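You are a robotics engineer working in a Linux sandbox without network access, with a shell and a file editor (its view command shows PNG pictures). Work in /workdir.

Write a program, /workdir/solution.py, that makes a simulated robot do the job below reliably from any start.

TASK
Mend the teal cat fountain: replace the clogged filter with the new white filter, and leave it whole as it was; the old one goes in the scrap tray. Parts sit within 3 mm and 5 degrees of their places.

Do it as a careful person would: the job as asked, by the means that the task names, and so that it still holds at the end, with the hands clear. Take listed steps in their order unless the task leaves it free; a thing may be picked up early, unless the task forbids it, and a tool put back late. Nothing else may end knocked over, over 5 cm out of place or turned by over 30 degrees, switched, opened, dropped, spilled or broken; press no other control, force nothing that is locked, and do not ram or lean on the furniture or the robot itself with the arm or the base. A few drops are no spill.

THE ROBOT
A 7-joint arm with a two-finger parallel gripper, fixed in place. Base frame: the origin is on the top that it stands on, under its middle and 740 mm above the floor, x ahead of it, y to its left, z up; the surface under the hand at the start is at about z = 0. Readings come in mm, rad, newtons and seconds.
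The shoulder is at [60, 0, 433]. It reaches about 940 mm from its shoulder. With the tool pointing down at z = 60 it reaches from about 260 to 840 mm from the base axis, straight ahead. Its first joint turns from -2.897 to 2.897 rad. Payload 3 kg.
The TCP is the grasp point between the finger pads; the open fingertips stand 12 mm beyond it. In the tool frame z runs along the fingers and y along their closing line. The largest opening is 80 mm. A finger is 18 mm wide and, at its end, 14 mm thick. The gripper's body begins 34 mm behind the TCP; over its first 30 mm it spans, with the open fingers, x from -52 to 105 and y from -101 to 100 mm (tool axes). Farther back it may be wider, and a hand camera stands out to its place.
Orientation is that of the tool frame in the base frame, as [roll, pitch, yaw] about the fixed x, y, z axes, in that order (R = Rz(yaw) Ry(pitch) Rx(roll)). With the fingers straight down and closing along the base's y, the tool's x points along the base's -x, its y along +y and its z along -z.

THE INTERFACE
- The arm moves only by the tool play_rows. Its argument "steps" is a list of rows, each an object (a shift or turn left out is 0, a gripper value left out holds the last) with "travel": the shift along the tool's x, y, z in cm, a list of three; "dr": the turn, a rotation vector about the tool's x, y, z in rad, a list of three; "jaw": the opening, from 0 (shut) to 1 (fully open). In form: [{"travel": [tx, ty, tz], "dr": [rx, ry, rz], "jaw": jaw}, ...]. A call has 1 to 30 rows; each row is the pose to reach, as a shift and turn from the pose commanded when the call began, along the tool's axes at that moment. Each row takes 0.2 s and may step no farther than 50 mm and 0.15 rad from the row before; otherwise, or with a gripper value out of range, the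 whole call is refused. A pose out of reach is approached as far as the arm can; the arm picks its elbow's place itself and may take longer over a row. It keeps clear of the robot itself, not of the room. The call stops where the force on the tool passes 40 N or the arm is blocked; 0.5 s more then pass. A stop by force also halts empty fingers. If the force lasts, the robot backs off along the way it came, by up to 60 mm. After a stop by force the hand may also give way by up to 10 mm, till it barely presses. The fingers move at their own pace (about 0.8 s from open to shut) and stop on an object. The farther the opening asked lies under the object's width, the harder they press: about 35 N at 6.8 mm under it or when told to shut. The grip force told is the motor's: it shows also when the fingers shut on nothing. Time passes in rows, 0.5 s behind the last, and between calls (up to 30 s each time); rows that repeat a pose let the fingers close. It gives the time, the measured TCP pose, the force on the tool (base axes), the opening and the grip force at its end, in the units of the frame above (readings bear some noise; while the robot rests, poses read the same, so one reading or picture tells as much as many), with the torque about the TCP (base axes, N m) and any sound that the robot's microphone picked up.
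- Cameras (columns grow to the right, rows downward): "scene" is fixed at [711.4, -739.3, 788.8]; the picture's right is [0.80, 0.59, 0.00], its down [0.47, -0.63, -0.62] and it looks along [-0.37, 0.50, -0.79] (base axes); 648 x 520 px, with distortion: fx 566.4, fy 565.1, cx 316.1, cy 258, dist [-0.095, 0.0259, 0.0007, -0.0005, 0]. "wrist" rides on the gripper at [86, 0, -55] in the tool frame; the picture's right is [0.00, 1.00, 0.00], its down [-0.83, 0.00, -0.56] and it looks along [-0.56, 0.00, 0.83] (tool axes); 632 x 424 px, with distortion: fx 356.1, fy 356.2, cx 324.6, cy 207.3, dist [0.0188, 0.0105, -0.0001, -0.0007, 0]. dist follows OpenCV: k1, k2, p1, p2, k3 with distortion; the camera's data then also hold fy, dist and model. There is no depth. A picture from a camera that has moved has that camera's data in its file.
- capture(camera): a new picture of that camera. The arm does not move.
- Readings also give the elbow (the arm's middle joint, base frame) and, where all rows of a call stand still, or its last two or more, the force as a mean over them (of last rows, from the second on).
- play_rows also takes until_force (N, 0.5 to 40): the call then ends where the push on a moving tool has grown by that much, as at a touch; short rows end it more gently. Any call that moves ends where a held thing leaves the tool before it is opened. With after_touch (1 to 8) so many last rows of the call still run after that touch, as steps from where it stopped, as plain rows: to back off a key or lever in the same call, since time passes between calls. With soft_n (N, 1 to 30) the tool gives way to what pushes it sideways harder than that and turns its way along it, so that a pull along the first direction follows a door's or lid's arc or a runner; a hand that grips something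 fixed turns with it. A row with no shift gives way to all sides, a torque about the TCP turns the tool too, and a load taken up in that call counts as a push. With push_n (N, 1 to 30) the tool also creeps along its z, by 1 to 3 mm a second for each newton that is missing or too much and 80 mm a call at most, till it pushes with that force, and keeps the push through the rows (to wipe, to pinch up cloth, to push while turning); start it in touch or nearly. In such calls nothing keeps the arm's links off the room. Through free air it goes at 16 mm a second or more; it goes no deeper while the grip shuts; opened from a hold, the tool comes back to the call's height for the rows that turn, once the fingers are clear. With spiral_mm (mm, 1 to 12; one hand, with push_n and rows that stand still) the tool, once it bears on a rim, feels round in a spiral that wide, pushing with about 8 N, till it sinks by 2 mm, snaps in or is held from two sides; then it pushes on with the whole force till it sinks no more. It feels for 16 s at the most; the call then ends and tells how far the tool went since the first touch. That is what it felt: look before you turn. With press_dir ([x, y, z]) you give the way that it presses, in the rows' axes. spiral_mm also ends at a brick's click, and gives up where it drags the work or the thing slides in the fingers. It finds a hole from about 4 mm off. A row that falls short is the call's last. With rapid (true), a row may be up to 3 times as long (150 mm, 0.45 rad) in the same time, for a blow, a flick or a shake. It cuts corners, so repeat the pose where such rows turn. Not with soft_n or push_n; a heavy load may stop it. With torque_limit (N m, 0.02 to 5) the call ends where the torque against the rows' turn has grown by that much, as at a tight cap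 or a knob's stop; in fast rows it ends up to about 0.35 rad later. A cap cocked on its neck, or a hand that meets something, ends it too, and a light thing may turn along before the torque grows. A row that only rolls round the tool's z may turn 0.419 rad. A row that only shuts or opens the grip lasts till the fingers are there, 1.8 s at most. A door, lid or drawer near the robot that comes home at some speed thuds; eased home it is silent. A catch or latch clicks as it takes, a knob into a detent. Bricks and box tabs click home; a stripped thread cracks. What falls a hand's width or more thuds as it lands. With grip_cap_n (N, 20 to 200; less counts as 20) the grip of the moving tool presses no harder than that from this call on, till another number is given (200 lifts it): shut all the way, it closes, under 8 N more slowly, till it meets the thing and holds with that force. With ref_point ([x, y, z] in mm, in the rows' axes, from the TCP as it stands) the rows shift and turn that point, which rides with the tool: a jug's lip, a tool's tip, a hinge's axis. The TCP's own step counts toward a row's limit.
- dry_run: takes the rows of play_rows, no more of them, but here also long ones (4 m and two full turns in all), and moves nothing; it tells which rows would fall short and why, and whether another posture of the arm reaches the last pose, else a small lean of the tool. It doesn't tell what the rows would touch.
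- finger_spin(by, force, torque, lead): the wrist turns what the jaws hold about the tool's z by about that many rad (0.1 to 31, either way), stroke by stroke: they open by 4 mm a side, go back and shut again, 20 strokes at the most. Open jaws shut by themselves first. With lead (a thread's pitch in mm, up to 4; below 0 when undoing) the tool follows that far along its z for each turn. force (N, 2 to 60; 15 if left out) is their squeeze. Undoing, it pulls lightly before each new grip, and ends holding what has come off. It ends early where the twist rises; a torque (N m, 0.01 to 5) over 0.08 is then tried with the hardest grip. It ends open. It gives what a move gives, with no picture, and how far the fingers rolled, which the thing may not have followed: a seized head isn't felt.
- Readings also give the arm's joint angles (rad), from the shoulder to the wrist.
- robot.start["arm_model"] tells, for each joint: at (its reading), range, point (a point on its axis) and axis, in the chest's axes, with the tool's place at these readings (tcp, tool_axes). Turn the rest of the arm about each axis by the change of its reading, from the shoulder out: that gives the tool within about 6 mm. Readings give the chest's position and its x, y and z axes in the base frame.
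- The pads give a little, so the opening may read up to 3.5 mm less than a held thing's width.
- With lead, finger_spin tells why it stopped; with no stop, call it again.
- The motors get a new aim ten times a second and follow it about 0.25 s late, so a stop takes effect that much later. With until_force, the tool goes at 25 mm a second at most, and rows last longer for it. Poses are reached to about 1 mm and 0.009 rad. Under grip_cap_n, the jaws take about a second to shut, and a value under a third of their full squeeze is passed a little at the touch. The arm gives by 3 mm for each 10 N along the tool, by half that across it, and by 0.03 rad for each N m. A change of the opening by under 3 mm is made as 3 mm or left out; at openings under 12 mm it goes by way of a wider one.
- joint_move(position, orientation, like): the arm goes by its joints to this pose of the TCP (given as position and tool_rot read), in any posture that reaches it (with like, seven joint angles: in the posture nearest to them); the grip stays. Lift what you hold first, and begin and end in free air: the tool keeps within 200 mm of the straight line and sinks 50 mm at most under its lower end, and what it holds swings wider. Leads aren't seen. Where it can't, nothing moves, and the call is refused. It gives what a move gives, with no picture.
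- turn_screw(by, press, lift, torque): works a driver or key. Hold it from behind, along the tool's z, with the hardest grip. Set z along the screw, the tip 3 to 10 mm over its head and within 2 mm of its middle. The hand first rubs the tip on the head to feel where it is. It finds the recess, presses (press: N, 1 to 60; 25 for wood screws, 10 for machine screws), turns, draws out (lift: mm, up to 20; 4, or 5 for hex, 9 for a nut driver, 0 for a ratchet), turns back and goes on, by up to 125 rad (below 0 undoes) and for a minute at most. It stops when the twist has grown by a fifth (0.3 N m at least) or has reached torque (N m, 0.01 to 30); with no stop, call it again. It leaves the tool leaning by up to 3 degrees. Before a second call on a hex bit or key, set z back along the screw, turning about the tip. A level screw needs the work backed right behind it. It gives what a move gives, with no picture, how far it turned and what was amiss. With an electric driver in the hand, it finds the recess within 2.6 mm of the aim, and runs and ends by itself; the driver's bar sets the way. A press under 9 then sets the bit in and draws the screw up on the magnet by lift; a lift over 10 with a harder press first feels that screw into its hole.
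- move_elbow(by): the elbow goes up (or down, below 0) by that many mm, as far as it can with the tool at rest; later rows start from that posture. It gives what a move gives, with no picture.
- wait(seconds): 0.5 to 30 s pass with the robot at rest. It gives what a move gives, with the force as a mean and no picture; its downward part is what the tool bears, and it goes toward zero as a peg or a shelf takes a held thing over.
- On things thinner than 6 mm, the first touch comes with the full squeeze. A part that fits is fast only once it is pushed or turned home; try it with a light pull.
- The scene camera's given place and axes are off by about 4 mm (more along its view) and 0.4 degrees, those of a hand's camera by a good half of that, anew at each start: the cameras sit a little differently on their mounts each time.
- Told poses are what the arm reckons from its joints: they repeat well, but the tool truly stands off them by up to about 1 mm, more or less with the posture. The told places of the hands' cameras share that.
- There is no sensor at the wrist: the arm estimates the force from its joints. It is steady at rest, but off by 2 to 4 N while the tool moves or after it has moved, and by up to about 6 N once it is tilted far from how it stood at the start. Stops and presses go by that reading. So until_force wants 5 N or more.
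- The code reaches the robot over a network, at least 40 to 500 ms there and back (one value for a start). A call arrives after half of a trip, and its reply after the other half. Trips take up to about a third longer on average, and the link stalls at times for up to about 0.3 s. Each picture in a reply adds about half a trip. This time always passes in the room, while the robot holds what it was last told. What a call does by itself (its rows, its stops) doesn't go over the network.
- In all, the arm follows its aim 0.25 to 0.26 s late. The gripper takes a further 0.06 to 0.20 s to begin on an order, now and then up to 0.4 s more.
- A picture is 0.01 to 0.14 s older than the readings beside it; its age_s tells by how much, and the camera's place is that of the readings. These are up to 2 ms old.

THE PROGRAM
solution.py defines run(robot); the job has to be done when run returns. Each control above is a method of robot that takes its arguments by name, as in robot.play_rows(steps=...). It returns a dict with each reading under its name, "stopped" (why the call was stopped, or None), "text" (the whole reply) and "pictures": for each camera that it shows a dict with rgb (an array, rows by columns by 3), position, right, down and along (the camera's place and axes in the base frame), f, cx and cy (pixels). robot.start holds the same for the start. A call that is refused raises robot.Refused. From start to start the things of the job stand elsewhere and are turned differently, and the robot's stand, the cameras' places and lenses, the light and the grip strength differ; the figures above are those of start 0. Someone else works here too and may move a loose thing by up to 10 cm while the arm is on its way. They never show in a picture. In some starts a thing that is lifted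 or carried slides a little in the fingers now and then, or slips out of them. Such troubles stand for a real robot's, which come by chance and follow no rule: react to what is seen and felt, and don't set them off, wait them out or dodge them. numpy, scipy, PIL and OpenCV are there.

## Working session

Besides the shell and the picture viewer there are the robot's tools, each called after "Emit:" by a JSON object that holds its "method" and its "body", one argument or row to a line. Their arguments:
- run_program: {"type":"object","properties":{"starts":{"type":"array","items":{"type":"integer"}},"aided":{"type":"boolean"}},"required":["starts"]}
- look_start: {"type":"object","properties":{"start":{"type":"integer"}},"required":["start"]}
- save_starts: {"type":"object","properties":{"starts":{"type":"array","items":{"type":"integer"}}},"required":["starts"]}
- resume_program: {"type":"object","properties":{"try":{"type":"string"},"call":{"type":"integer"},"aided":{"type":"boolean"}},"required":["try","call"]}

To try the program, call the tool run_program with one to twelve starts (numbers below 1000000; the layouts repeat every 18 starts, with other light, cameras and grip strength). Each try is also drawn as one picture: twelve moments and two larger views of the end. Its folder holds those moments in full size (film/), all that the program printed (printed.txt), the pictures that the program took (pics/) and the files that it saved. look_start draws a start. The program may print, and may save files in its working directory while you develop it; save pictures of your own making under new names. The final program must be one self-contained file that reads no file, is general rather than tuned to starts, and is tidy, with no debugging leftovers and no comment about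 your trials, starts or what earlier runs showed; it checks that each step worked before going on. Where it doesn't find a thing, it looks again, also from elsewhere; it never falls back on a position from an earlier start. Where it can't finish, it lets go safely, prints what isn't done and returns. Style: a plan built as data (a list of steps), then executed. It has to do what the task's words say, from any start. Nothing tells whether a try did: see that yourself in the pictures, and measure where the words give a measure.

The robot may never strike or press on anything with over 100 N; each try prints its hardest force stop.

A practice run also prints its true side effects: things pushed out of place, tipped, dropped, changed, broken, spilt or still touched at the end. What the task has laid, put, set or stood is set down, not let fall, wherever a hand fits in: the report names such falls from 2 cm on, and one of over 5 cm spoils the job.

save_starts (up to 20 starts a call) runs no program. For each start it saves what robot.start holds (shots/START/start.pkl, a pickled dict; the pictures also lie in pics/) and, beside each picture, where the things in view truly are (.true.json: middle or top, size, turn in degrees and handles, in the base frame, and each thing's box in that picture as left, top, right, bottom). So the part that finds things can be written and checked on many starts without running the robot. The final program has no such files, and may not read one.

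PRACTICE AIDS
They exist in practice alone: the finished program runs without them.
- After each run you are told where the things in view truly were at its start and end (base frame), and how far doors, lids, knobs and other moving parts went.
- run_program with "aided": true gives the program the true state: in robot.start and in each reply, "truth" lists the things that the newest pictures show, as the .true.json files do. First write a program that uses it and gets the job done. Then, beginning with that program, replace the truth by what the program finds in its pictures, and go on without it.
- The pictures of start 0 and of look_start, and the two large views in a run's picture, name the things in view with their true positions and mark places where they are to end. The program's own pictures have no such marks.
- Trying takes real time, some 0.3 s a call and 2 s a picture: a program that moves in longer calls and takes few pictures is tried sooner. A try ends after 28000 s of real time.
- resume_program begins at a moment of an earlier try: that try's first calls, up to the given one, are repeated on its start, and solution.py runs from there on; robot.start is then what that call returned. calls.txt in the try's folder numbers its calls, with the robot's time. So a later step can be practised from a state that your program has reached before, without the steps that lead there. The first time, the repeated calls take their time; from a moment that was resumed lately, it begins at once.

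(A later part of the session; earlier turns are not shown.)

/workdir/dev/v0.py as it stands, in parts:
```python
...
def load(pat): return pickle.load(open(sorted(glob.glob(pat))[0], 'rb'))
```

```bash
cd /workdir; cat src/e_job.py; cat dev/wrap.py dev/common.py
```

```text
# ---------------------------------------------------------------- the job

HOVER = 50      # a part is looked at from this far before the grip
OVER = 25       # a held part passes this far over the fountain
SPARE = 24      # the fingers stand this much wider than the part that they come for
SEEN = 0.36     # the least agreement that counts as seeing a part


class Job:
    """The steps of the plan, and the looking and handling that they are made of."""

    def __init__(self, robot):
        self.arm = Arm(robot)
        self.bench = Bench(self.arm.shoulder)
        self.mount = np.zeros(6)
        self.yaw = heading(self.arm.aim.axes)
        self.held = None

    # -------- moving

    def boxes(self, opening=None):
        boxes = [HAND_BOXES, finger_boxes(self.arm.width if opening is None else opening)]
        if self.held:
            boxes.append([[self.held.cloud.min(0), self.held.cloud.max(0)]])
        return np.concatenate(boxes)

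    def crowding(self, pose, opening, clouds):
        """A cost for how near the hand comes to things at this pose; infinite where it would touch."""
        boxes = np.concatenate([HAND_BOXES, finger_boxes(opening)])
        gaps = [gap([pose], boxes, cloud) for cloud in clouds] + [corners(HAND_BOXES[0], pose)[:, 2].min()]
        return np.inf if min(gaps) < 1 else sum(max(0, 30 - one) ** 2 for one in gaps)

    def best_pose(self, place, opening, without=None):
        """Of the poses place(yaw, lean), the least leaned and least crowded one in reach, with its cost."""
        near = place(self.yaw, 0).position
        clouds = [c[np.linalg.norm(c[:, :2] - near[:2], axis=1) < 240] for c in self.bench.clouds(without)]
        for lean in (0, 0.1, 0.2, 0.3, 0.45, 0.6):
            best, least = None, np.inf
            for turn, signed in product(sorted(np.radians(range(-180, 180, 15)), key=abs), {lean, -lean}):
                pose = place(self.yaw + turn, signed)
                if 40 * abs(turn) < least and self.arm.reaches(pose):
                    cost = 40 * abs(turn) + self.crowding(pose, opening, clouds)
                    if cost < least:
                        best, least = pose, cost
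            if best:
                return best, least + 5000 * lean
        return None, np.inf

    def move(self, poses, opening=None):
        arrived = self.arm.follow(poses, opening)
        self.check_grip()
        if not arrived:
            raise Trouble(f"the arm did not get there ({self.arm.reading['stopped'] or 'out of reach'})")

    def travel(self, goal, opening=None):
        """Goes to the pose, as low as it can while well clear of everything."""
        if span(self.arm.aim, goal)[0] < 2 and span(self.arm.aim, goal)[1] < 0.02:
            return
        boxes, points = self.boxes(opening), np.concatenate(self.bench.clouds())
        for height in np.arange(max(self.arm.aim.position[2], goal.position[2]), 420, 15):
            route = self.arm.route(goal, height)
            if gap([pose for pose in route if pose.position[2] > height - 1], boxes, points) > 15:
                break
        self.move(route, opening)

    def overlook(self, point, height, yaw=None):
        """A pose in easy reach from which the hand camera looks down on the point."""
        distance, direction = self.arm.polar(point)
        place = self.arm.shoulder + np.clip(distance, 345, 740) * np.array([np.cos(direction), np.sin(direction), 0])
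        return Pose(at_height(place, height), pointing(direction if yaw is None else yaw))

    # -------- looking

    def carried(self):
        """The held part where it is now."""
        pose = self.arm.pose
        return self.held.moved(pose.position, pose.axes)

    def glance(self, camera="wrist"):
        view = self.arm.look(camera, self.mount * (camera == "wrist"))
        for box in finger_boxes(self.arm.width):
            view.cover(corners(box, self.arm.pose))
        return self.bench.take_in(view)

    def besides(self, *names):
        """The known bodies that may hide those named."""
        return [body for body in self.bench.bodies if body.name not in names] + ([self.carried()] if self.held else [])

    def spot_fountain(self, view, near, radius):
        group = [body.moved(at_height(near - self.bench.fountain[0].foot, 0)) for body in self.bench.fountain]
        fits = search(view, group, self.besides(*[body.name for body in group]), radius)
        if not fits or fits[0].score < SEEN:
            return False
        self.bench.fountain = [old.moved(at_height(new.foot - old.foot, 0))
                               for old, new in zip(self.bench.fountain, fits[0].bodies)]
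        return True

    def spot_part(self, name, view, near, radius):
        for fit in search(view, [Body(name, at_height(near, 0))], self.besides(name), radius, 5):
            if fit.score > SEEN + 0.1 and colouring(view, fit.bodies[0]) > 0.55:
                self.bench.loose[name] = Body(name, at_height(fit.bodies[0].foot, 0))
                return True
        return False

    def spot_tray(self, view, near, radius):
        tray = find_tray(view, near, radius + 80)
        if tray is not None:
            self.bench.tray = tray
        return tray is not None

    def hunt(self, what, spot, near, view=None):
        """Looks for a thing from here, then from higher up, then all over the table, till spot finds it."""
        if view and (spot(view, near, 20) or spot(view, near, 130)):
            return
        self.travel(self.overlook(near, 240))
        if spot(self.glance(), near, 250) or spot(self.glance("scene"), near, 700):
            return
        middle = self.arm.polar(near)[1]
        for distance, turn in ((400, 0), (400, -0.6), (680, -0.45), (680, 0), (680, 0.45), (400, 0.6)):
            point = at_height(self.arm.shoulder, 0) + spin(UP * (middle + turn))[:, 0] * distance
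            if self.bench.bare[np.linalg.norm(self.bench.plan.points - point, axis=2) < 100].mean() > 0.4:
                self.travel(self.overlook(point, 330))
                if spot(self.glance(), point, 400) or spot(self.glance("scene"), point, 700):
                    return
        raise Trouble(f"the {what} was not found")

    def find_fountain(self, view):
        """Finds the fountain anew and tells whether it still stands where it was."""
        before, pose = self.bench.fountain[0].foot, self.arm.aim
        self.hunt("fountain", self.spot_fountain, before, view)
        return self.arm.aim is pose and np.linalg.norm(self.bench.fountain[0].foot - before) < 15

    def find_part(self, name, view):
        """Finds the part anew and tells whether it still stands where it was."""
        if self.bench.mounted(name):
            return self.find_fountain(view)
        before, pose = self.bench.loose.pop(name).foot, self.arm.aim
        self.hunt(name, partial(self.spot_part, name), before, view)
        return self.arm.aim is pose and np.linalg.norm(self.bench.loose[name].foot - before) < 20

    def measure(self, body, view, radius=6):
        """The part's own fit near where it should be, free to tilt, or None."""
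        fits = search(view, [body], self.besides(body.name), radius, 2, (4, 4, 3, 0.05, 0.05, 0.05))
        return fits[0].bodies[0] if fits and fits[0].score > SEEN else None

    def measure_held(self, view):
        """Notes how the part lies in the fingers now."""
        pose, part = self.arm.pose, self.carried()
        steady = refine(view, [part], [], (2, 0.5, 0.4, 0.003, 0.003, 0.003), pose.axes)
        best = Fit(steady.bodies, steady.score + 0.08)
        for starts in ([(0, 0, 0)], product((-4, 0, 4), (0, 4, 8), (-0.24, -0.08, 0.08, 0.24))):
            for x, z, turn in starts:
                slid = part.moved(pose.axes @ [x, 0, z], spin(pose.axes[:, 1] * turn), pose.position)
                best = max(best, refine(view, [slid], [], (4, 0.5, 4, 0.01, 0.1, 0.01), pose.axes),
                           key=lambda fit: fit.score)
            if best.score > 0.52:
                break
        if best.score > SEEN:
            self.held = best.bodies[0].moved(-pose.position).moved(turn=pose.axes.T)

    # -------- handling

    def check_grip(self):
        if self.held and (abs(self.arm.width - self.held.kind.width) > 5 or "left" in (self.arm.reading["stopped"] or "")):
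            part, self.held = self.carried(), None
            self.bench.loose[part.name] = Body(part.name, at_height(part.foot, 0))
            raise Trouble(f"the {part.name} slipped out of the fingers")

    def grip_pose(self, body):
        point = body.point(body.kind.grip)
        opening = min(body.kind.width + SPARE, FULL_OPEN)
        pose, _ = self.best_pose(lambda yaw, lean: Pose(point, pointing(yaw, lean)), opening, body.name)
        if pose is None:
            raise Trouble(f"the hand cannot get at the {body.name}")
        return pose, opening

    def take(self, name):
        """Picks the part up and lifts it clear."""
        if self.held:
            return
        if self.bench.body(name) is None:
            self.hunt(name, partial(self.spot_part, name), self.bench.fountain[0].foot)
        for _ in range(4):
            pose, opening = self.grip_pose(self.bench.body(name))
            self.travel(backed(pose, HOVER), opening)
            view = self.glance()
            if self.find_part(name, view):
                break
        else:
            raise Trouble(f"the {name} does not stay put")
        mounted, body = self.bench.mounted(name), self.bench.body(name)
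        if mounted:
            body = self.measure(body, view) or body
        pose = Pose(body.point(body.kind.grip), pose.axes)
        self.arm.feel(backed(pose, HOVER - 4), pose, opening)
        if span(self.arm.pose, pose)[0] > 3:
            self.move(line(self.arm.aim, backed(pose, HOVER)))
            raise Trouble(f"the fingers met something on their way to the {name}")
        self.arm.grip(0)
        if abs(self.arm.width - body.kind.width) > 4:
            self.arm.grip(opening)
            self.move(line(self.arm.aim, backed(pose, HOVER)))
            raise Trouble(f"the fingers missed the {name}")
        pose = self.arm.pose
        held = body.moved(-pose.position).moved(turn=pose.axes.T)
        self.held = Body(name, held.foot * [1, 0, 1], held.axis * [1, 0, 1])
        self.bench.remove(name)
        lift = self.bench.top + OVER - body.foot[2] if mounted else 30
        self.move(line(self.arm.aim, shifted(self.arm.aim, UP * lift)))

    def held_lean(self):
        """The lean of the tool at which the held part is upright."""
        return np.arctan2(-self.held.axis[0], -self.held.axis[2])

    def standing(self, point, yaw, lean=0.0):
        """The tool's pose that stands the held part on the point."""
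        axes = pointing(yaw, self.held_lean() + lean)
        part = self.held.moved(turn=axes)
        return Pose(point - at_height(part.foot, part.cloud[:, 2].min()), axes)

    def lower(self, goal):
        """Lowers the held part till it bears on something, and tells how far above the goal that is."""
        for force in (6, 9):
            start = Pose(at_height(goal.position, self.arm.aim.position[2] - 1), goal.axes)
            self.arm.feel(start, shifted(goal, -5 * UP), force=force)
            self.check_grip()
            short = self.arm.pose.position[2] - goal.position[2]
            if short < 2:
                break
        return short

    def push_home(self, goal):
        """Lowers the held part to the goal, pushing where it needs that, and tells whether it went home."""
        def home():
            snapped = "snap" in self.arm.heard or self.held.name not in SNAPS
            return snapped and self.arm.pose.position[2] - goal.position[2] < 2.5

        self.arm.heard = ""
        if self.lower(goal) > 3.5:
            self.arm.press(10, spiral_mm=3)
        for force in (16, 26):
            if not home() and self.arm.pose.position[2] - goal.position[2] < 4:
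                self.arm.press(force)
        return home()

    def release(self):
        """Lets go, draws the hand back and gives the part where it was left."""
        part, self.held = self.carried(), None
        self.arm.grip(self.arm.width + 14)
        self.move(line(self.arm.aim, backed(self.arm.aim, HOVER)))
        return part

    def free_spot(self):
        """A place on the bare table, near the fountain, with room for the held part and the hand."""
        room, points = self.bench.room()[::3, ::3].ravel(), self.bench.plan.points[::3, ::3].reshape(-1, 3)
        reach = np.linalg.norm((points - self.arm.shoulder)[:, :2], axis=1)
        costs = (0.3 * np.maximum(self.held.radius + 50 + self.held.height - room, 0) ** 2
                 + 0.2 * np.maximum(np.abs(reach - 540) - 150, 0) ** 2
                 + np.linalg.norm(points - self.bench.fountain[0].foot, axis=1))
        costs[room < self.held.radius + 22] = np.inf
        best, least = None, np.inf
        for i in np.argsort(costs)[:80]:
            if costs[i] >= least:
                break
            cost = costs[i] + self.best_pose(partial(self.standing, points[i]), self.held.kind.width + SPARE)[1]
            if cost < least:
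                best, least = points[i], cost
        if best is None:
            raise Trouble(f"there is no room for the {self.held.name}")
        return best

    def hover(self, point, height):
        """Brings the held part to that height over the point, and looks at it and at what is below."""
        pose, _ = self.best_pose(partial(self.standing, point), self.held.kind.width + 14)
        if pose is None:
            raise Trouble(f"the hand cannot get the {self.held.name} there")
        lean = -rotvec(self.standing(point, heading(pose.axes)).axes.T @ pose.axes)[1]
        self.travel(shifted(pose, UP * (height - point[2])))
        view = self.glance()
        self.measure_held(view)
        return view, partial(self.standing, yaw=heading(pose.axes), lean=lean)

    # -------- steps

    def survey(self):
        """Finds the things from afar, then calibrates the hand camera over the fountain."""
        start = [View(self.arm.robot.start["pictures"][camera]) for camera in ("scene", "wrist")]
        self.bench.leaflet = find_leaflet(start)
        scene, _ = [self.bench.take_in(view) for view in start]
        here = self.arm.aim
        self.move(line(here, Pose(at_height(here.position, max(here.position[2], 320)), here.axes)))
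        middle = at_height(here.position, 0)
        self.bench.fountain = [Body(name, middle + UP * KINDS[name].seat) for name in WHOLE]
        if not self.spot_fountain(scene, middle, 800):
            self.hunt("fountain", self.spot_fountain, middle)
        for _ in range(4):
            self.travel(self.overlook(self.bench.fountain[0].foot, 185, self.yaw))
            views = [self.glance()]
            if self.find_fountain(views[0]):
                break
        direction = self.arm.polar(self.bench.fountain[0].foot)[1]
        for turn in (0.9, -0.9) if wrap(self.yaw - direction) > 0 else (-0.9, 0.9):
            self.travel(Pose(self.arm.aim.position, pointing(direction + turn)))
            views.append(self.glance())
        self.mount, self.bench.fountain = calibrate(views, self.bench.fountain)
        if min(agreement(view, self.bench.fountain) for view in views) < SEEN:
            self.mount = np.zeros(6)
            raise Trouble("the pictures of the fountain do not agree")
        self.yaw, basin = direction, self.bench.fountain[0].foot
        for what, spot in (("tray", self.spot_tray), ("white filter", partial(self.spot_part, "white filter"))):
            if not any(spot(view, basin, 600) for view in (scene, *views)):
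                self.hunt(what, spot, basin)

    def set_aside(self, name):
        """Stands the part on the bare table."""
        self.take(name)
        spot = self.free_spot()
        _, pose_for = self.hover(spot, 25)
        if self.lower(pose_for(spot)) > 5:
            self.bench.block(spot, 60)
            self.move(line(self.arm.aim, shifted(self.arm.aim, UP * HOVER)))
            raise Trouble(f"something is in the way of the {name}")
        self.bench.loose[name] = Body(name, at_height(self.release().foot, 0))
        self.find_part(name, self.glance())

    def scrap(self, name):
        """Stands the part in the scrap tray."""
        self.take(name)
        for _ in range(4):
            before = self.tray_spot()
            view, pose_for = self.hover(before, 70)
            pose = self.arm.aim
            self.hunt("tray", self.spot_tray, self.bench.tray, view)
            if self.arm.aim is pose and np.linalg.norm(self.tray_spot() - before) < 25:
                break
        if self.lower(pose_for(self.tray_spot())) > 5:
            self.move(line(self.arm.aim, shifted(self.arm.aim, UP * HOVER)))
            raise Trouble("something is in the way in the tray")
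        self.bench.loose[name] = part = Body(name, at_height(self.release().foot, TRAY_FLOOR))
        part = self.measure(part, self.glance(), 25)
        if part is None or not self.bench.in_tray(part.middle):
            raise Trouble(f"the {name} is not seen in the tray")

    def tray_spot(self):
        """The tray's middle, or a little nearer where that is hard to reach."""
        middle = at_height(self.bench.tray, TRAY_FLOOR)
        distance, direction = self.arm.polar(middle)
        return middle - np.clip(distance - 750, 0, 14) * spin(UP * direction)[:, 0]

    def fit(self, name):
        """Sets the part on its seat in the fountain."""
        self.take(name)
        for _ in range(4):
            if abs(self.held_lean()) > 0.07:
                self.set_aside(name)
                self.take(name)
            view, pose_for = self.hover(self.bench.seat(name).foot, self.bench.top + OVER)
            if self.find_fountain(view) and abs(self.held_lean()) <= 0.07:
                break
        else:
            raise Trouble(f"the {name} could not be lined up")
        goal = pose_for(self.bench.seat(name).foot)
        if not self.push_home(goal):
            self.move(line(self.arm.aim, shifted(goal, UP * (self.bench.top + OVER - KINDS[name].seat))))
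            raise Trouble(f"the {name} did not go home")
        self.release()
        view = self.glance()
        seat = self.bench.seat(name)
        part = self.measure(seat, view)
        if part is None or np.linalg.norm(part.middle - seat.middle) > 2.6 or part.tilt > 0.07:
            raise Trouble(f"the {name} does not sit right")
        self.bench.fountain.append(Body(name, at_height(part.middle, seat.foot[2])))

    def withdraw(self):
        self.travel(self.overlook(self.bench.fountain[0].foot, 260, self.yaw), FULL_OPEN)


WHOLE = ("basin", "clogged filter", "pump cover", "riser pipe", "dish", "spout")
Step = namedtuple("Step", "action parts")
PLAN = [
    Step(Job.survey, ()),
    Step(Job.set_aside, ("spout",)),
    Step(Job.set_aside, ("dish",)),
    Step(Job.set_aside, ("riser pipe",)),
    Step(Job.set_aside, ("pump cover",)),
    Step(Job.scrap, ("clogged filter",)),
    Step(Job.fit, ("white filter",)),
    Step(Job.fit, ("pump cover",)),
    Step(Job.fit, ("riser pipe",)),
    Step(Job.fit, ("dish",)),
    Step(Job.fit, ("spout",)),
    Step(Job.withdraw, ()),
]


def run(robot):
    job = Job(robot)
    for step in PLAN:
        for _ in range(3):
            try:
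                step.action(job, *step.parts)
                break
            except Trouble as trouble:
                print(f"{step.action.__name__} {step.parts}: {trouble}")
        else:
            print("gave up")
            return


# ======== development wrapper (not part of the final program)
import pickle as _pk, time as _tm, traceback as _tb
np.set_printoptions(precision=1, suppress=True, linewidth=200)
class _Rec:
    def __init__(s, robot):
        s.r, s.start, s.Refused, s.log, s.n = robot, robot.start, robot.Refused, [('start', {}, robot.start)], 0
    def __getattr__(s, name):
        def call(**kw):
            out = getattr(s.r, name)(**kw); s.n += 1
            s.log.append((name, kw, out))
            if name == 'capture': print('  #%d pic %s' % (s.n, kw['camera']))
            elif 'position' in out:
                print('  #%d t%.0f %s n%d %s p %s rot %s q %s F %s w %s %s' % (s.n, out['time'], '' if name == 'play_rows' else name, len(kw.get('steps', [])), {k: v for k, v in kw.items() if k not in ('steps', 'position', 'orientation', 'like')} or '', out['position'], np.round(out['tool_rot'], 2).tolist(), np.array(out['joint angles']), np.array(out['ft_force']), out['width'], (out['stopped'] or '')[:200].replace("the force on the tool changed by as much as was asked; the commanded pose now lies on the row's line, as far along as the tool got", 'touch')), {k: v for k, v in out.items() if k not in s.start and k not in ('truth',) and 'mean' not in k and 'joints allow' not in k and 'stopped in' not in k} or '')
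            return out
        return call
def _trace(cls, name, show):
    f = getattr(cls, name) if cls else globals()[name]
    def g(*a, **k):
        t = _tm.process_time(); out = f(*a, **k)
        print('   ', name, show(a, out), '%.1fs' % (_tm.process_time() - t)); return out
    setattr(cls, name, g) if cls else globals().__setitem__(name, g)
_b = lambda b: '%s %s tilt %.1f' % (b.name, b.foot, np.degrees(b.tilt))
_trace(None, 'search', lambda a, o: 'r%d ' % a[3] + (_b(o[0].bodies[0]) + ' col %.2f ' % colouring(a[0], o[0].bodies[0]) if o else a[1][0].name) + str([round(f.score, 2) for f in o]))
_trace(None, 'calibrate', lambda a, o: '%s %s' % (o[0][:3], np.degrees(o[0][3:]) * 10))
_trace(None, 'find_tray', lambda a, o: o)
_trace(None, 'find_leaflet', lambda a, o: o)
_trace(Job, 'measure_held', lambda a, o: 'HELD %s %s lean %.1f agree %.2f' % (a[0].held.name, a[0].held.foot, np.degrees(a[0].held_lean()), agreement(a[1], [a[0].carried()])))
_trace(Job, 'free_spot', lambda a, o: o)
_trace(Job, 'lower', lambda a, o: 'short %.1f' % o)
_run = run
def run(robot):
    rec = _Rec(robot)
    try: _run(rec)
    except Exception: print(_tb.format_exc())
    finally:
        if not getattr(robot, 'offline', False): _pk.dump(rec.log, open('log.pkl', 'wb'))
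import sys, glob, pickle, json, time, os
src=''.join(open(f).read() for f in sorted(glob.glob('/workdir/src/*.py')))
exec(compile(src,'sol','exec'))
np.set_printoptions(precision=2,suppress=True,linewidth=200)
def things(s):
    o={}
    for k in (s%18,s%18+18):
        for c in ('scene','wrist'):
            for t in json.load(open(f'/workdir/shots/{k}/pics/000_{c}.true.json'))['things']: o[t['name']]=t
    return o
def draw(v,bodies,scale=1,crop=None,text=''):
    im=cv2.resize(v.rgb[:,:,::-1],None,fx=scale,fy=scale,interpolation=cv2.INTER_CUBIC if scale>=1 else cv2.INTER_AREA)
    for b in bodies:
        p,n=b.edges(v,[o for o in bodies if o is not b]); uv=v.project(p)
        for u in (uv[v.shows(uv)]+.5)*scale-.5: cv2.circle(im,(int(round(u[0]*16)),int(round(u[1]*16))),int(max(8,16*scale/3)),(0,0,255),-1,cv2.LINE_AA,4)
    if crop: im=im[int(crop[1]*scale):int(crop[3]*scale),int(crop[0]*scale):int(crop[2]*scale)].copy()
    cv2.putText(im,text,(4,14),0,0.45,(0,255,255),1)
    return im
def tile(ims,cols,out='/workdir/pics/a.png'):
    h=max(i.shape[0] for i in ims); w=max(i.shape[1] for i in ims); rows=(len(ims)+cols-1)//cols
    W=np.zeros((rows*h,cols*w,3),np.uint8)
    for k,i in enumerate(ims): W[k//cols*h:k//cols*h+i.shape[0],k%cols*w:k%cols*w+i.shape[1]]=i
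    cv2.imwrite(out,W)
```

View /workdir/start0/pics/000_scene.png

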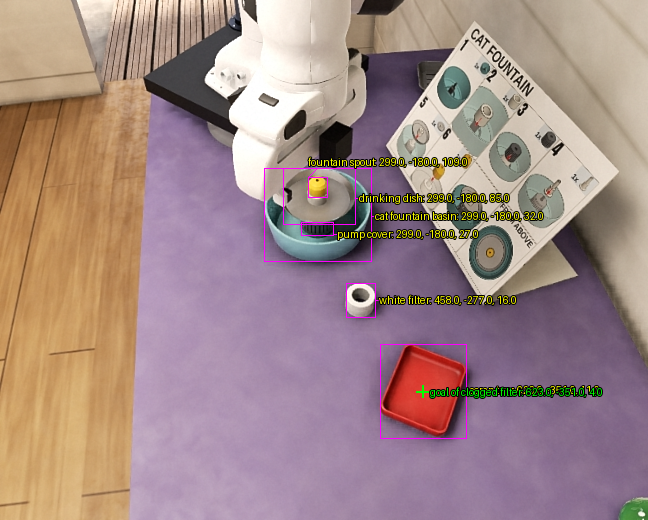

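```bash
cd /workdir; ls runs; for s in 0 7; do echo == $s; cut -c1-260 runs/011_start$s/printed.txt | head -80; done
```

```text
002_start5
003_start5
004_start5
005_start5
006_start5
007_start5
008_start5
010_start5
011_start0
011_start1
011_start6
011_start7
012_start0
== 0
    find_leaflet [453.  -34.    5.7] 0.9s
  #1 t2  n2  p [400.6, -339.1, 320.1] rot [3.14, 0.0, 3.14] q [-0.8 -0.  -0.   2.4  0.   0.7 -0.8] F [-1.5  1.2 -0.1] w 80.1  
    search r800 basin [ 299.2 -178.7   -0. ] tilt 0.0 col 0.56 [0.57, 0.18, 0.13] 1.2s
  #2 t6  n13  p [336.2, -206.6, 185.2] rot [3.14, 0.0, 3.14] q [-0.7  0.   0.   2.9 -0.   0.2 -0.6] F [-1.   2.2  1. ] w 80.1  
  #3 pic wrist
    search r20 basin [ 299.3 -179.9    0.3] tilt 0.0 col 0.03 [0.69, 0.69, 0.36] 0.4s
  #4 t8  n4  p [336.3, -206.6, 185.2] rot [-3.14, 0.0, -2.88] q [-0.7  0.   0.1  2.9 -0.   0.2 -0.9] F [-0.1  1.7  1.1] w 80.1  
  #5 pic wrist
  #6 t14  n22  p [336.3, -206.7, 184.7] rot [3.14, 0.0, 1.6] q [-0.6  0.  -0.   2.9  0.   0.2  0.9] F [0.6 2.6 1.5] w 80.1  
  #7 pic wrist
    calibrate [-0.   0.1  0.3] [1.1 0.9 0.8] 0.4s
    find_tray [ 624.3 -349.6    1.7] 0.4s
    search r600 white filter [ 458.5 -276.9   -0. ] tilt 0.0 col 0.99 [0.8, 0.39, 0.33, 0.22, 0.0] 0.8s
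  #8 t19  n14  p [299.2, -179.3, 160.6] rot [3.14, -0.0, 2.5] q [-0.6  0.1 -0.1  3.   0.1  0.1 -0. ] F [0.8 1.5 0.7] w 54.9  
  #9 pic wrist
    search r20 basin [ 299.2 -179.6    0.1] tilt 0.0 col 0.18 [0.69, 0.36, 0.36] 0.4s
    search r6 spout [ 299.7 -179.9   96.2] tilt 0.2 col 1.00 [0.62, 0.61] 0.0s
  #10 t22  n11 {'until_force': 6.0} p [299.2, -179.7, 110.2] rot [3.14, -0.0, 2.5] q [-0.6  0.3  0.   2.9  0.  -0.1 -0. ] F [0.7 0.6 0.4] w 54.9  
  #11 t24  n2  p [299.6, -180.2, 110.1] rot [-3.14, 0.0, 2.5] q [-0.6  0.3 -0.   3.   0.  -0.1 -0. ] F [-0.7  1.5  2.2] w 31.1  {'heard': 'pop'}
  #12 t25  n3  p [299.5, -179.7, 147.4] rot [-3.14, 0.0, 2.5] q [-0.6  0.1 -0.   3.   0.   0.  -0. ] F [-1.8  1.5  2.6] w 31.1  
    free_spot [ 186. -378.    0.] 0.7s
  #13 t30  n16  p [185.4, -377.7, 38.5] rot [-3.14, 0.01, 2.49] q [-1.3  0.7  0.   2.6  0.  -0.1 -0.6] F [-0.2  0.7 -0.2] w 31.1  
  #14 pic wrist
    measure_held HELD spout [ 0.7  0.3 13.3] lean 0.5 agree 0.71 0.0s
  #15 t32  n8 {'until_force': 6} p [186.4, -379.2, 13.6] rot [-3.14, 0.01, 2.49] q [-1.3  0.7  0.   2.5  0.  -0.1 -0.6] F [-2.1  1.7 -0.4] w 31.1 stopped in row 8: touch 
    lower short 0.3 0.0s
  #16 t33  n2  p [185.9, -378.7, 13.5] rot [-3.14, 0.01, 2.49] q [-1.3  0.7  0.   2.5  0.  -0.1 -0.6] F [-1.7  2.1  0.8] w 45.1  
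  #17 t34  n3  p [186.1, -378.4, 63.1] rot [-3.14, 0.01, 2.49] q [-1.3  0.6  0.   2.6  0.  -0.  -0.6] F [0.2 2.9 3.6] w 45.1  
  #18 pic wrist
    search r20 spout [ 186.  -378.5    0.4] tilt 0.0 col 1.00 [0.77, 0.77, 0.77, 0.77, 0.77] 0.2s
  #19 t38  n15  p [299.2, -179.4, 140.4] rot [-3.14, 0.0, 2.5] q [-0.6  0.2 -0.   3.   0.1 -0.  -0.1] F [-1.   2.   1.9] w 57.0  
  #20 pic wrist
    search r20 basin [ 299.3 -179.6   -0.1] tilt 0.0 col 0.19 [0.65, 0.5, 0.34] 0.4s
    search r6 dish [ 299.3 -179.6   74.6] tilt 0.2 col 1.00 [0.66, 0.43] 0.1s
  #21 t42  n11 {'until_force': 6.0} p [299.4, -179.2, 90.4] rot [-3.14, 0.0, 2.5] q [-0.7  0.4  0.   2.9  0.1 -0.2 -0.1] F [-0.1  2.3 -0.1] w 57.0  
  #22 t43  n2  p [299.3, -179.1, 90.5] rot [3.14, 0.0, 2.5] q [-0.7  0.4  0.   2.9  0.1 -0.2 -0.1] F [0.  2.2 0.2] w 33.2  
  #23 t45  n4  p [299.4, -178.5, 149.2] rot [-3.14, 0.0, 2.5] q [-0.6  0.1 -0.   3.   0.1  0.  -0. ] F [-0.9  0.8 -0.3] w 33.2  
    free_spot [ 348. -414.    0.] 0.1s
  #24 t49  n16  p [347.1, -414.2, 40.8] rot [3.14, 0.0, 1.97] q [-0.8  0.7 -0.1  2.2  0.3  0.2 -0. ] F [-1.6  3.3  0.3] w 33.2  
  #25 pic wrist
    measure_held HELD dish [-0.1  0.5 15.9] lean 0.2 agree 0.70 0.1s
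  #26 t51  n8 {'until_force': 6} p [347.4, -414.2, 15.9] rot [3.14, 0.0, 1.97] q [-0.9  0.8 -0.1  2.2  0.3  0.1 -0. ] F [-2.   2.5  1.6] w 33.2 stopped in row 8: touch 
    lower short 0.0 0.0s
  #27 t53  n2  p [347.4, -414.2, 15.8] rot [3.14, 0.0, 1.97] q [-0.9  0.8 -0.1  2.2  0.3  0.1 -0. ] F [-1.3  2.9  1.3] w 47.2  
  #28 t54  n3  p [347.2, -413.4, 66.5] rot [-3.14, 0.0, 1.97] q [-0.8  0.7 -0.1  2.3  0.3  0.2  0. ] F [-1.1  2.3 -1.9] w 47.2  
  #29 pic wrist
    search r20 dish [ 348.  -414.2    0.4] tilt 0.0 col 1.00 [0.76, 0.76, 0.76, 0.76, 0.4] 0.3s
  #30 t58  n15  p [299.1, -179.5, 139.6] rot [-3.14, 0.0, 2.5] q [-0.6  0.2 -0.   3.   0.1 -0.  -0.1] F [-0.3  1.2 -0.5] w 37.4  
  #31 pic wrist
    search r20 basin [ 299.2 -179.6    0.2] tilt 0.0 col 0.73 [0.58, 0.58, 0.57] 0.4s
    search r6 riser pipe [ 299.2 -179.7   47. ] tilt 0.1 col 0.99 [0.62, 0.62] 0.0s
  #32 t62  n11 {'until_force': 6.0} p [298.9, -179.6, 89.2] rot [-3.14, 0.0, 2.5] q [-0.7  0.4  0.1  2.9  0.1 -0.2 -0.1] F [-1.4  2.8  2.3] w 37.4  
  #33 t63  n2  p [298.8, -179.6, 89.2] rot [-3.14, 0.0, 2.5] q [-0.7  0.4  0.1  2.9  0.1 -0.2 -0.1] F [-1.2  2.8  2.1] w 12.9  
  #34 t65  n3  p [299.3, -180.5, 130.3] rot [-3.14, 0.0, 2.5] q [-0.6  0.2  0.   3.   0.1 -0.  -0.1] F [ -2.2   1.  -13.6] w 12.9  
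    free_spot [ 510. -522.    0.] 0.0s
  #35 t70  n20  p [512.1, -523.6, 86.8] rot [3.14, 0.01, 2.5] q [-0.8  1.  -0.1  1.5  0.1  0.6 -0.3] F [-13.9  17.7  29.6] w 12.9  
set_aside ('riser pipe',): the arm did not get there (out of reach)
    free_spot [ 510. -522.    0.] 0.0s
  #36 t71  n4  p [512.0, -523.1, 86.8] rot [3.14, 0.01, 2.5] q [-0.8  0.9 -0.1  1.6  0.1  0.6 -0.3] F [-3.9  4.5 -3.9] w 12.9 stopped in row 4: the force on the tool passed its limit at 41 N (the readings are from after the stop); the commanded pose is now the
set_aside ('riser pipe',): the arm did not get there (stopped in row 4: the force on the tool passed its limit at 41 N (the readings are from after the stop); the commanded pose is now the measured one)
    free_spot [ 510. -522.    0.] 0.0s
  #37 t72  n4  p [510.1, -522.0, 86.8] rot [3.14, 0.01, 2.5] q [-0.8  0.9 -0.1  1.6  0.1  0.6 -0.3] F [-3.1  5.7 -3.7] w 12.9 stopped in row 4: the force on the tool passed its limit at 40 N (the readings are from after the stop); the commanded pose is now the
set_aside ('riser pipe',): the arm did not get there (stopped in row 4: the force on the tool passed its limit at 40 N (the readings are from after the stop); the commanded pose is now the measured one)
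gave up
== 7
    find_leaflet [377.  579.    4.7] 1.0s
  #1 t2  n2  p [25.6, 486.3, 320.8] rot [3.14, 0.0, -3.14] q [ 1.6 -0.   0.   2.4  0.   0.8  1.6] F [1.4 0.5 0. ] w 79.9  
    search r800 basin [198.8 655.2  -0. ] tilt 0.0 col 0.51 [0.7, 0.14, 0.11] 1.8s
  #2 t8  n17  p [199.2, 654.9, 184.8] rot [3.14, -0.0, -3.14] q [ 1.4  0.7 -0.1  1.7  0.1  0.7  1.3] F [ 0.5 -1.3  0.9] w 79.9  
  #3 pic wrist
    search r20 basin [203.5 651.7  -1.1] tilt 0.0 col 0.25 [0.76, 0.76, 0.68] 0.4s
  #4 t11  n7  p [199.2, 655.1, 184.7] rot [3.14, 0.0, -2.69] q [ 1.3  0.7  0.   1.7 -0.   0.7  0.9] F [ 0.2 -0.7 -0.4] w 79.9  
  #5 pic wrist
  #6 t17  n22  p [199.4, 654.9, 184.7] rot [-3.14, 0.0, -0.89] q [ 1.1  0.7  0.3  1.7 -0.3  0.8 -0.7] F [ 2.  -0.8  0.1] w 79.9  
  #7 pic wrist
    calibrate [-1.7  1.2 -0.7] [ 0.1 -0.1  0.5] 0.5s
    find_tray [229.2 428.9   0.3] 0.5s
    search r600 white filter [142.8 192.6   0. ] tilt 0.0 col 0.99 [0.33, 0.25, 0.24, 0.2, 0.16] 0.6s
    search r600 white filter [154.2 632.    0. ] tilt 0.0 col 0.57 [0.13, 0.01, 0.0, 0.0, 0.0] 0.9s
    search r600 white filter [286.6 599.7  -0. ] tilt 0.0 col 0.88 [0.0, 0.0, 0.0, 0.0, 0.0] 1.1s
    search r600 white filter [175.4 746.2  -0. ] tilt 0.0 col 0.96 [0.0, 0.0, 0.0, 0.0, 0.0] 1.3s
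  #8 t26  n15  p [203.9, 649.7, 239.9] rot [-3.14, -0.0, -1.79] q [ 1.1  0.6  0.2  1.7 -0.2  0.8  0.1] F [ 1.7 -0.9 -0.1] w 79.9  
  #9 pic wrist
    search r250 white filter [200.7 621.2   0. ] tilt 0.0 col 1.00 [0.0, 0.0, 0.0, 0.0, 0.0] 0.6s
  #10 pic scene
    search r700 white filter [252.3 174.8  -0. ] tilt 0.0 col 1.00 [0.83, 0.37, 0.3, 0.28, 0.28] 0.8s
  #11 t30  n6  p [203.8, 649.9, 160.4] rot [-3.14, -0.0, -1.79] q [ 1.2  0.7  0.2  1.7 -0.2  0.7  0.1] F [1.  0.1 1. ] w 55.0  
  #12 pic wrist
    search r20 basin [204.3 649.8   0. ] tilt 0.0 col 0.20 [0.78, 0.56, 0.39] 0.4s
    search r6 spout [204.  649.6  97.3] tilt 0.5 col 1.00 [0.71, 0.71] 0.0s
  #13 t34  n11 {'until_force': 6.0} p [203.5, 649.4, 111.2] rot [-3.14, -0.0, -1.79] q [ 1.2  0.8  0.2  1.7 -0.2  0.6  0.1] F [ 0.8  0.2 -0.3] w 55.0  
  #14 t35  n2  p [204.1, 649.6, 111.0] rot [-3.14, -0.0, -1.79] q [ 1.2  0.8  0.2  1.7 -0.2  0.6  0.1] F [ 2.   0.2 -0.1] w 30.7  
  #15 t37  n3  p [203.7, 649.4, 147.3] rot [3.14, 0.0, -1.79] q [ 1.2  0.8  0.2  1.7 -0.2  0.7  0.1] F [ 0.6  0.5 -1.2] w 30.7  {'heard': 'pop'}
    free_spot [ 59.8 521.9   0. ] 0.3s
  #16 t41  n14  p [60.2, 522.4, 38.5] rot [3.14, -0.0, -2.05] q [ 1.5  0.8  0.1  2.2 -0.2  0.2  0.6] F [ 2.  -0.3  0.5] w 30.7  
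  #17 pic wrist
    measure_held HELD spout [ 1.1  0.6 13.9] lean 1.4 agree 0.74 0.0s
  #18 t44  n8 {'until_force': 6} p [60.7, 522.4, 14.9] rot [3.14, 0.03, -2.05] q [ 1.5  0.8  0.   2.2 -0.2  0.1  0.7] F [ 1.7  0.6 -0.3] w 30.7 stopped in row 8: touch 
    lower short 1.0 0.0s
  #19 t45  n2  p [60.7, 522.4, 14.8] rot [3.14, 0.03, -2.05] q [ 1.5  0.8  0.   2.2 -0.2  0.1  0.7] F [ 1.8  0.8 -0.7] w 44.6  
  #20 t46  n3  p [60.5, 521.4, 64.5] rot [3.14, 0.03, -2.05] q [ 1.5  0.7  0.1  2.2 -0.2  0.2  0.7] F [2.1 0.7 0.2] w 44.6  
  #21 pic wrist
    search r20 spout [ 60.5 522.5   0.5] tilt 0.0 col 0.99 [0.86, 0.86, 0.86, 0.86, 0.86] 0.2s
  #22 t50  n13  p [204.2, 650.4, 140.5] rot [-3.14, 0.0, -1.79] q [ 1.2  0.8  0.2  1.7 -0.2  0.7  0.1] F [ 0.6 -0.5  0.2] w 56.6  
  #23 pic wrist
    search r20 basin [204.1 649.9  -0. ] tilt 0.0 col 0.21 [0.77, 0.76, 0.36] 0.4s
    search r6 dish [204.1 649.9  74.8] tilt 0.1 col 1.00 [0.78, 0.78] 0.1s
  #24 t54  n11 {'until_force': 6.0} p [203.7, 650.4, 91.0] rot [-3.14, 0.0, -1.79] q [ 1.2  0.9  0.2  1.7 -0.2  0.6  0.1] F [ 0.3 -1.2 -0.1] w 56.6  
  #25 t56  n2  p [204.1, 650.1, 90.6] rot [-3.14, -0.0, -1.79] q [ 1.2  0.9  0.2  1.7 -0.2  0.6  0.1] F [-0.1 -0.8 -0.2] w 32.6  
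  #26 t57  n4  p [204.4, 650.2, 149.6] rot [-3.14, -0.0, -1.79] q [ 1.2  0.8  0.2  1.7 -0.2  0.7  0.1] F [ 0.4 -0.2 -2. ] w 32.6  
    free_spot [-30.2 665.9   0. ] 0.0s
  #27 t61  n15  p [-30.4, 665.5, 41.2] rot [-3.14, -0.0, -1.79] q [ 1.5  1.   0.2  1.6 -0.3  0.6  0.5] F [2.  0.  0.4] w 32.6  
  #28 pic wrist
    measure_held HELD dish [ 0.3  0.1 15.6] lean -0.2 agree 0.81 0.1s
  #29 t64  n8 {'until_force': 6} p [-30.1, 665.9, 15.8] rot [-3.14, -0.0, -1.79] q [ 1.6  1.1  0.2  1.5 -0.3  0.6  0.5] F [ 0.9 -0.1  0.7] w 32.6 stopped in row 8: touch 
    lower short 0.1 0.0s
  #30 t65  n2  p [-30.1, 665.8, 15.7] rot [-3.14, -0.0, -1.79] q [ 1.6  1.1  0.2  1.5 -0.3  0.6  0.5] F [1.  0.3 0.5] w 46.6  
  #31 t67  n3  p [-30.0, 666.3, 66.2] rot [-3.14, 0.0, -1.79] q [ 1.5  1.   0.2  1.6 -0.3  0.6  0.5] F [ 0.   0.7 -0.8] w 46.6  
  #32 pic wrist
    search r20 dish [-30.3 665.6   0.3] tilt 0.0 col 1.00 [0.84, 0.84, 0.84, 0.84, 0.45] 0.3s
  #33 t71  n14  p [204.3, 649.8, 138.0] rot [3.14, -0.0, -1.79] q [ 1.2  0.8  0.2  1.7 -0.2  0.7  0.1] F [ 0.2  0.2 -0.3] w 37.7  
  #34 pic wrist
    search r20 basin [204.2 649.8   0.1] tilt 0.0 col 0.78 [0.66, 0.66, 0.66] 0.4s
    search r6 riser pipe [204.2 649.9  46.9] tilt 0.1 col 1.00 [0.7, 0.7] 0.0s
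  #35 t75  n11 {'until_force': 6.0} p [203.9, 649.8, 88.8] rot [3.14, -0.0, -1.79] q [ 1.2  0.9  0.2  1.7 -0.3  0.6  0.1] F [ 2.2 -0.5  0.3] w 37.7  
  #36 t76  n2  p [204.4, 649.7, 89.0] rot [3.14, 0.0, -1.79] q [ 1.2  0.9  0.2  1.7 -0.3  0.6  0.1] F [ 3.7 -0.6  0.7] w 13.2  
  #37 t78  n3  p [203.7, 650.1, 128.7] rot [3.14, -0.0, -1.79] q [ 1.2  0.8  0.2  1.7 -0.2  0.7  0.1] F [ 1.5 -0.5 -0.5] w 13.2  {'heard': 'pop'}
    free_spot [-12.2 395.9   0. ] 0.0s
  #38 t82  n19  p [-11.5, 395.7, 67.1] rot [3.14, 0.0, -1.79] q [ 1.7  0.6  0.   2.6 -0.4  0.   0.7] F [ 0.6 -1.6 -0.2] w 13.2  
  #39 pic wrist
    measure_held HELD riser pipe [-0.1  0.2 41.9] lean 0.0 agree 0.63 0.0s
  #40 t85  n8 {'until_force': 6} p [-11.5, 395.7, 42.4] rot [3.14, -0.0, -1.79] q [ 1.7  0.6 -0.   2.5 -0.4 -0.   0.7] F [ 0.8 -0.4  0.9] w 13.2 stopped in row 8: touch 
    lower short 0.5 0.0s
  #41 t87  n2  p [-11.4, 395.7, 42.3] rot [3.14, -0.0, -1.79] q [ 1.7  0.6 -0.   2.5 -0.4 -0.   0.7] F [ 0.9 -0.3  1.1] w 27.1  
  #42 t88  n3  p [-11.3, 395.5, 92.0] rot [3.14, 0.0, -1.79] q [ 1.6  0.5  0.1  2.6 -0.4  0.1  0.7] F [1.2 0.2 0.2] w 27.1  
  #43 pic wrist
    search r20 riser pipe [-11.8 396.2   0.2] tilt 0.0 col 1.00 [0.72, 0.72, 0.72, 0.72, 0.36] 0.2s
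  #44 t93  n17  p [204.4, 649.9, 86.5] rot [3.14, 0.0, -1.79] q [ 1.1  0.9  0.2  1.7 -0.3  0.6  0.2] F [ 0.4  0.3 -0.1] w 79.9  
  #45 pic wrist
    search r20 basin [204. 650.   0.] tilt 0.0 col 0.80 [0.62, 0.62, 0.59] 0.4s
    search r6 pump cover [204.1 649.6   7.3] tilt 0.4 col 0.86 [0.69, 0.63] 0.0s
  #46 t96  n11 {'until_force': 6.0} p [203.2, 650.0, 36.7] rot [3.14, 0.0, -1.79] q [ 1.2  1.   0.2  1.6 -0.3  0.6  0.2] F [ 0.7 -0.1  0.6] w 79.9  
  #47 t98  n2  p [203.8, 649.7, 37.0] rot [3.14, 0.0, -1.79] q [ 1.2  1.   0.2  1.6 -0.3  0.6  0.2] F [ 1.1 -0.2  0.5] w 56.6  
  #48 t100  n4  p [203.5, 649.6, 117.1] rot [3.14, -0.0, -1.79] q [ 1.1  0.8  0.2  1.7 -0.3  0.6  0.2] F [ 2.3 -0.3 -2. ] w 56.6  {'heard': 'pop'}
    free_spot [-84.2 503.9   0. ] 0.2s
```

```bash
cd /workdir; cat dev/e5.py; cut -c1-260 runs/012_start0/printed.txt | head -80; python -c "
import json
d=json.load(open('shots/0/pics/000_scene.true.json'))
print(json.dumps(d)[:3000])"
```

```text
class Arm2(Arm):
    def __init__(s, robot):
        Arm.__init__(s, robot); s.cp, s.cR = s.p, s.R
    def go(s, p=None, R=None, jaw=None, step=35., hold=1, tag='', **kw):
        p0, R0 = s.cp, s.cR
        p = p0 if p is None else np.array(p, float); R = R0 if R is None else R
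        d = R0.T @ (p - p0); w = Rot.from_matrix(R0.T @ R).as_rotvec()
        n = int(min(30 - hold, max(1, np.ceil(np.linalg.norm(d) / step), np.ceil(np.linalg.norm(w) / 0.14))))
        rows = [dict(travel=list(d * k / n / 10), dr=list(w * k / n)) for k in range(1, n + 1)]
        rows += [dict(rows[-1]) for _ in range(hold)]
        if jaw is not None: rows[0]['jaw'] = jaw
        s.r = s.robot.play_rows(steps=rows, **kw)
        if s.r['stopped'] and 'row\'s line' in s.r['stopped']:
            u = (p - p0) / np.linalg.norm(p - p0); s.cp = p0 + u * ((s.p - p0) @ u)
        elif s.r['stopped'] or np.linalg.norm(s.p - p) > 3: s.cp, s.cR = s.p, s.R; print('RESYNC', s.r['text'])
        else: s.cp, s.cR = p + 0.2 * (s.p - p), R
        s.show(tag + ' ->' + str(np.round(p, 1)))
def tr(r, names):
    for t in r['truth']:
        if any(n in t['name'] for n in names): print('    ', t)
def run(robot):
    a = Arm2(robot)
    c = np.array(truth(robot.start, 'cat fountain basin')['centre'][:2])
    wf = np.array(truth(robot.start, 'white filter')['centre'][:2])
    tray = np.array(truth(robot.start, 'scrap tray')['centre'][:2])
    R = down(0.)
    def at(xy, z, R=R, **kw): a.go([*xy, z], R, **kw)
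    def views(name, xy, z):
        at(xy, z); a.shot(name + '_a')
        for k, y in enumerate((-1.0, 1.0)):
            at(xy, z, down(y)); a.shot(name + '_' + 'bc'[k])
        at(xy, z + 10); at(xy - [50, 0], z + 10); a.shot(name + '_d'); at(xy + [30, 0], z + 10); a.shot(name + '_e'); at(xy, z + 10)
    parts = [('spout', 111, 97, (470, -190)), ('dish', 93, 75, (590, -130)), ('riser', 88, 47, (720, -130)), ('cover', 36, 7, (450, -90)), ('clog', 35, 7, tray)]
    for name, zg, zf, s in parts:
        s = np.array(s, float)
        at(a.p[:2], 170); at(c, 170, jaw=1.)
        views('stack_' + name, c, zg + 45)
        at(c, zg, step=15); a.grip(0); a.shot('held_' + name)
        at(c, zg + 60, step=10); r = a.shot('lift_' + name); tr(r, [name])
        at(c, 160); at(s, 160); a.shot('air_' + name)
        z = zg - zf + (4 if name == 'clog' else 0)
        at(s, z + 8); at(s, z - 6, step=2, until_force=6); a.grip(80)
        at(s, z + 60); views('parked_' + name, s, z + 60)
    at(a.p[:2], 170); at(c, 170); views('stack_empty', c, 80)
    at(a.p[:2], 170); at(wf, 170); views('parked_white', wf, 85)
    for name, zg, zf, s in [('white', 35, 7, wf)] + parts[3::-1]:
        s = np.array(s, float); z = zg - zf
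        at(a.p[:2], 160); at(s, 160); at(s, z, step=20); a.grip(0); at(s, 160); a.shot('air2_' + name); at(c, 160)
        top = 66 if zf < 60 else 110
        at(c, z + top + 4); a.shot('hover_' + name)
        at(c, zg - 4, step=4, until_force=6); a.shot('seat_' + name); a.grip(80); at(c, zg + 45); r = a.shot('done_' + name); tr(r, [name])
['stopped', 'text', 'time', 'position', 'tool_rot', 'ft_force', 'mean force', 'ft_torque', 'width', 'grip_force', 'joint angles', 'elbow', "joints allow a turn about the tool's z of", 'chest position', 'chest axes', 'pictures', 'arm_model']
up 64.1 [299.0, -179.7, 89.1] [-3.138, 0.002, 2.497] [-1.4, 2.9, -0.5] [-0.34, -0.11, 0.12] 12.9 None None
up 65.3 [299.0, -179.7, 89.1] [-3.138, 0.002, 2.497] [-0.6, 2.4, -7.7] [-0.36, -0.13, 0.15] 12.9 None None
up 66.5 [299.0, -179.6, 89.2] [-3.138, 0.002, 2.496] [-1.0, 2.4, -11.9] [-0.29, -0.07, 0.07] 12.9 None None
up 67.8 [298.9, -179.3, 91.2] [-3.138, 0.0, 2.496] [-0.1, 1.8, -11.9] [-0.2, -0.01, -0.03] 12.9 None None
up 69.0 [298.6, -179.3, 93.0] [-3.138, 0.0, 2.496] [-0.5, 1.6, -12.9] [-0.16, -0.01, -0.11] 12.9 None None
time: 70.6
position: [298.6, -179.3, 93.0]
tool_rot: [-3.138, 0.0, 2.496]
ft_force: [-0.3, 1.6, -12.6]
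mean force: [-0.38, 1.65, -12.83]
ft_torque: [-0.17, 0.01, -0.12]
width: 12.9
grip_force: 34.9
joint angles: [-0.661, 0.4, 0.052, 2.923, 0.129, -0.183, -0.096]
elbow: [219.0, -118.8, 692.1]
chest position: [0.1, -0.0, 432.8]
chest axes: [[1.0, 0.0, -0.0001], [0.0, 1.0, 0.0001], [0.0001, -0.0001, 1.0]]
down 71.8 [299.0, -179.1, 88.9] [-3.14, 0.002, 2.498] [-1.6, 1.5, 1.5] [-0.19, -0.15, -0.01] 12.9 None None
jerk 72.8 [298.9, -179.1, 103.9] [3.141, -0.005, 2.498] [-0.4, 2.2, -13.5] [-0.29, -0.13, -0.06] 12.9 None None
down 74.2 [298.8, -179.0, 89.3] [3.141, -0.004, 2.498] [-1.6, 2.2, -11.4] [-0.24, -0.17, 0.06] 12.9 None None
pull+twist 75.8 [298.7, -179.0, 91.9] [-3.141, -0.005, 2.494] [-0.7, 2.2, -13.1] [-0.18, -0.04, 0.08] 12.9 None None
rock0.02 77.5 [298.3, -179.3, 92.3] [3.14, 0.0, 2.494] [-0.1, 2.3, -14.4] [-0.23, 0.03, -0.01] 12.9 None None
rock0.04 79.1 [298.9, -179.4, 92.5] [3.14, -0.001, 2.496] [-0.8, 2.2, -12.9] [-0.22, -0.04, 0.0] 12.9 None None
rock0.07 80.7 [298.3, -179.2, 92.1] [3.136, -0.003, 2.498] [-1.4, 1.7, -13.5] [-0.17, -0.14, 0.12] 12.9 None None
{"time_s": 0.0, "things": [{"name": "cat fountain basin", "centre": [299.0, -180.0, 32.0], "size": [184.0, 184.0, 63.0], "yaw": -76.0, "tilt": 0, "foot_top_z": [0.0, 63.0], "box": [264, 168, 371, 261]}, {"name": "white filter", "centre": [458.0, -277.0, 16.0], "size": [45.0, 45.0, 32.0], "yaw": -38.0, "tilt": 0, "foot_top_z": [0.0, 32.0], "box": [346, 283, 375, 317]}, {"name": "drinking dish", "centre": [299.0, -180.0, 85.0], "size": [129.0, 129.0, 20.0], "yaw": -76.0, "tilt": 0, "foot_top_z": [75.0, 95.0], "box": [283, 168, 355, 224]}, {"name": "pump cover", "centre": [299.0, -180.0, 27.0], "size": [56.0, 56.0, 39.0], "yaw": -76.0, "tilt": 0, "foot_top_z": [7.0, 46.0], "box": [301, 222, 333, 235]}, {"name":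 "fountain spout", "centre": [299.0, -180.0, 109.0], "size": [32.0, 32.0, 24.0], "yaw": -76.0, "tilt": 0, "foot_top_z": [97.0, 121.0], "box": [308, 177, 327, 197]}, {"name": "scrap", "top": [623.0, -351.0, 4.0], "size": [114.0, 94.0], "yaw": 102.0}, {"name": "scrap tray", "centre": [623.0, -351.0, 11.0], "size": [120.0, 100.0, 22.0], "yaw": 102.0, "tilt": 0, "foot_top_z": [0.0, 22.0], "box": [380, 344, 466, 438]}]}
```

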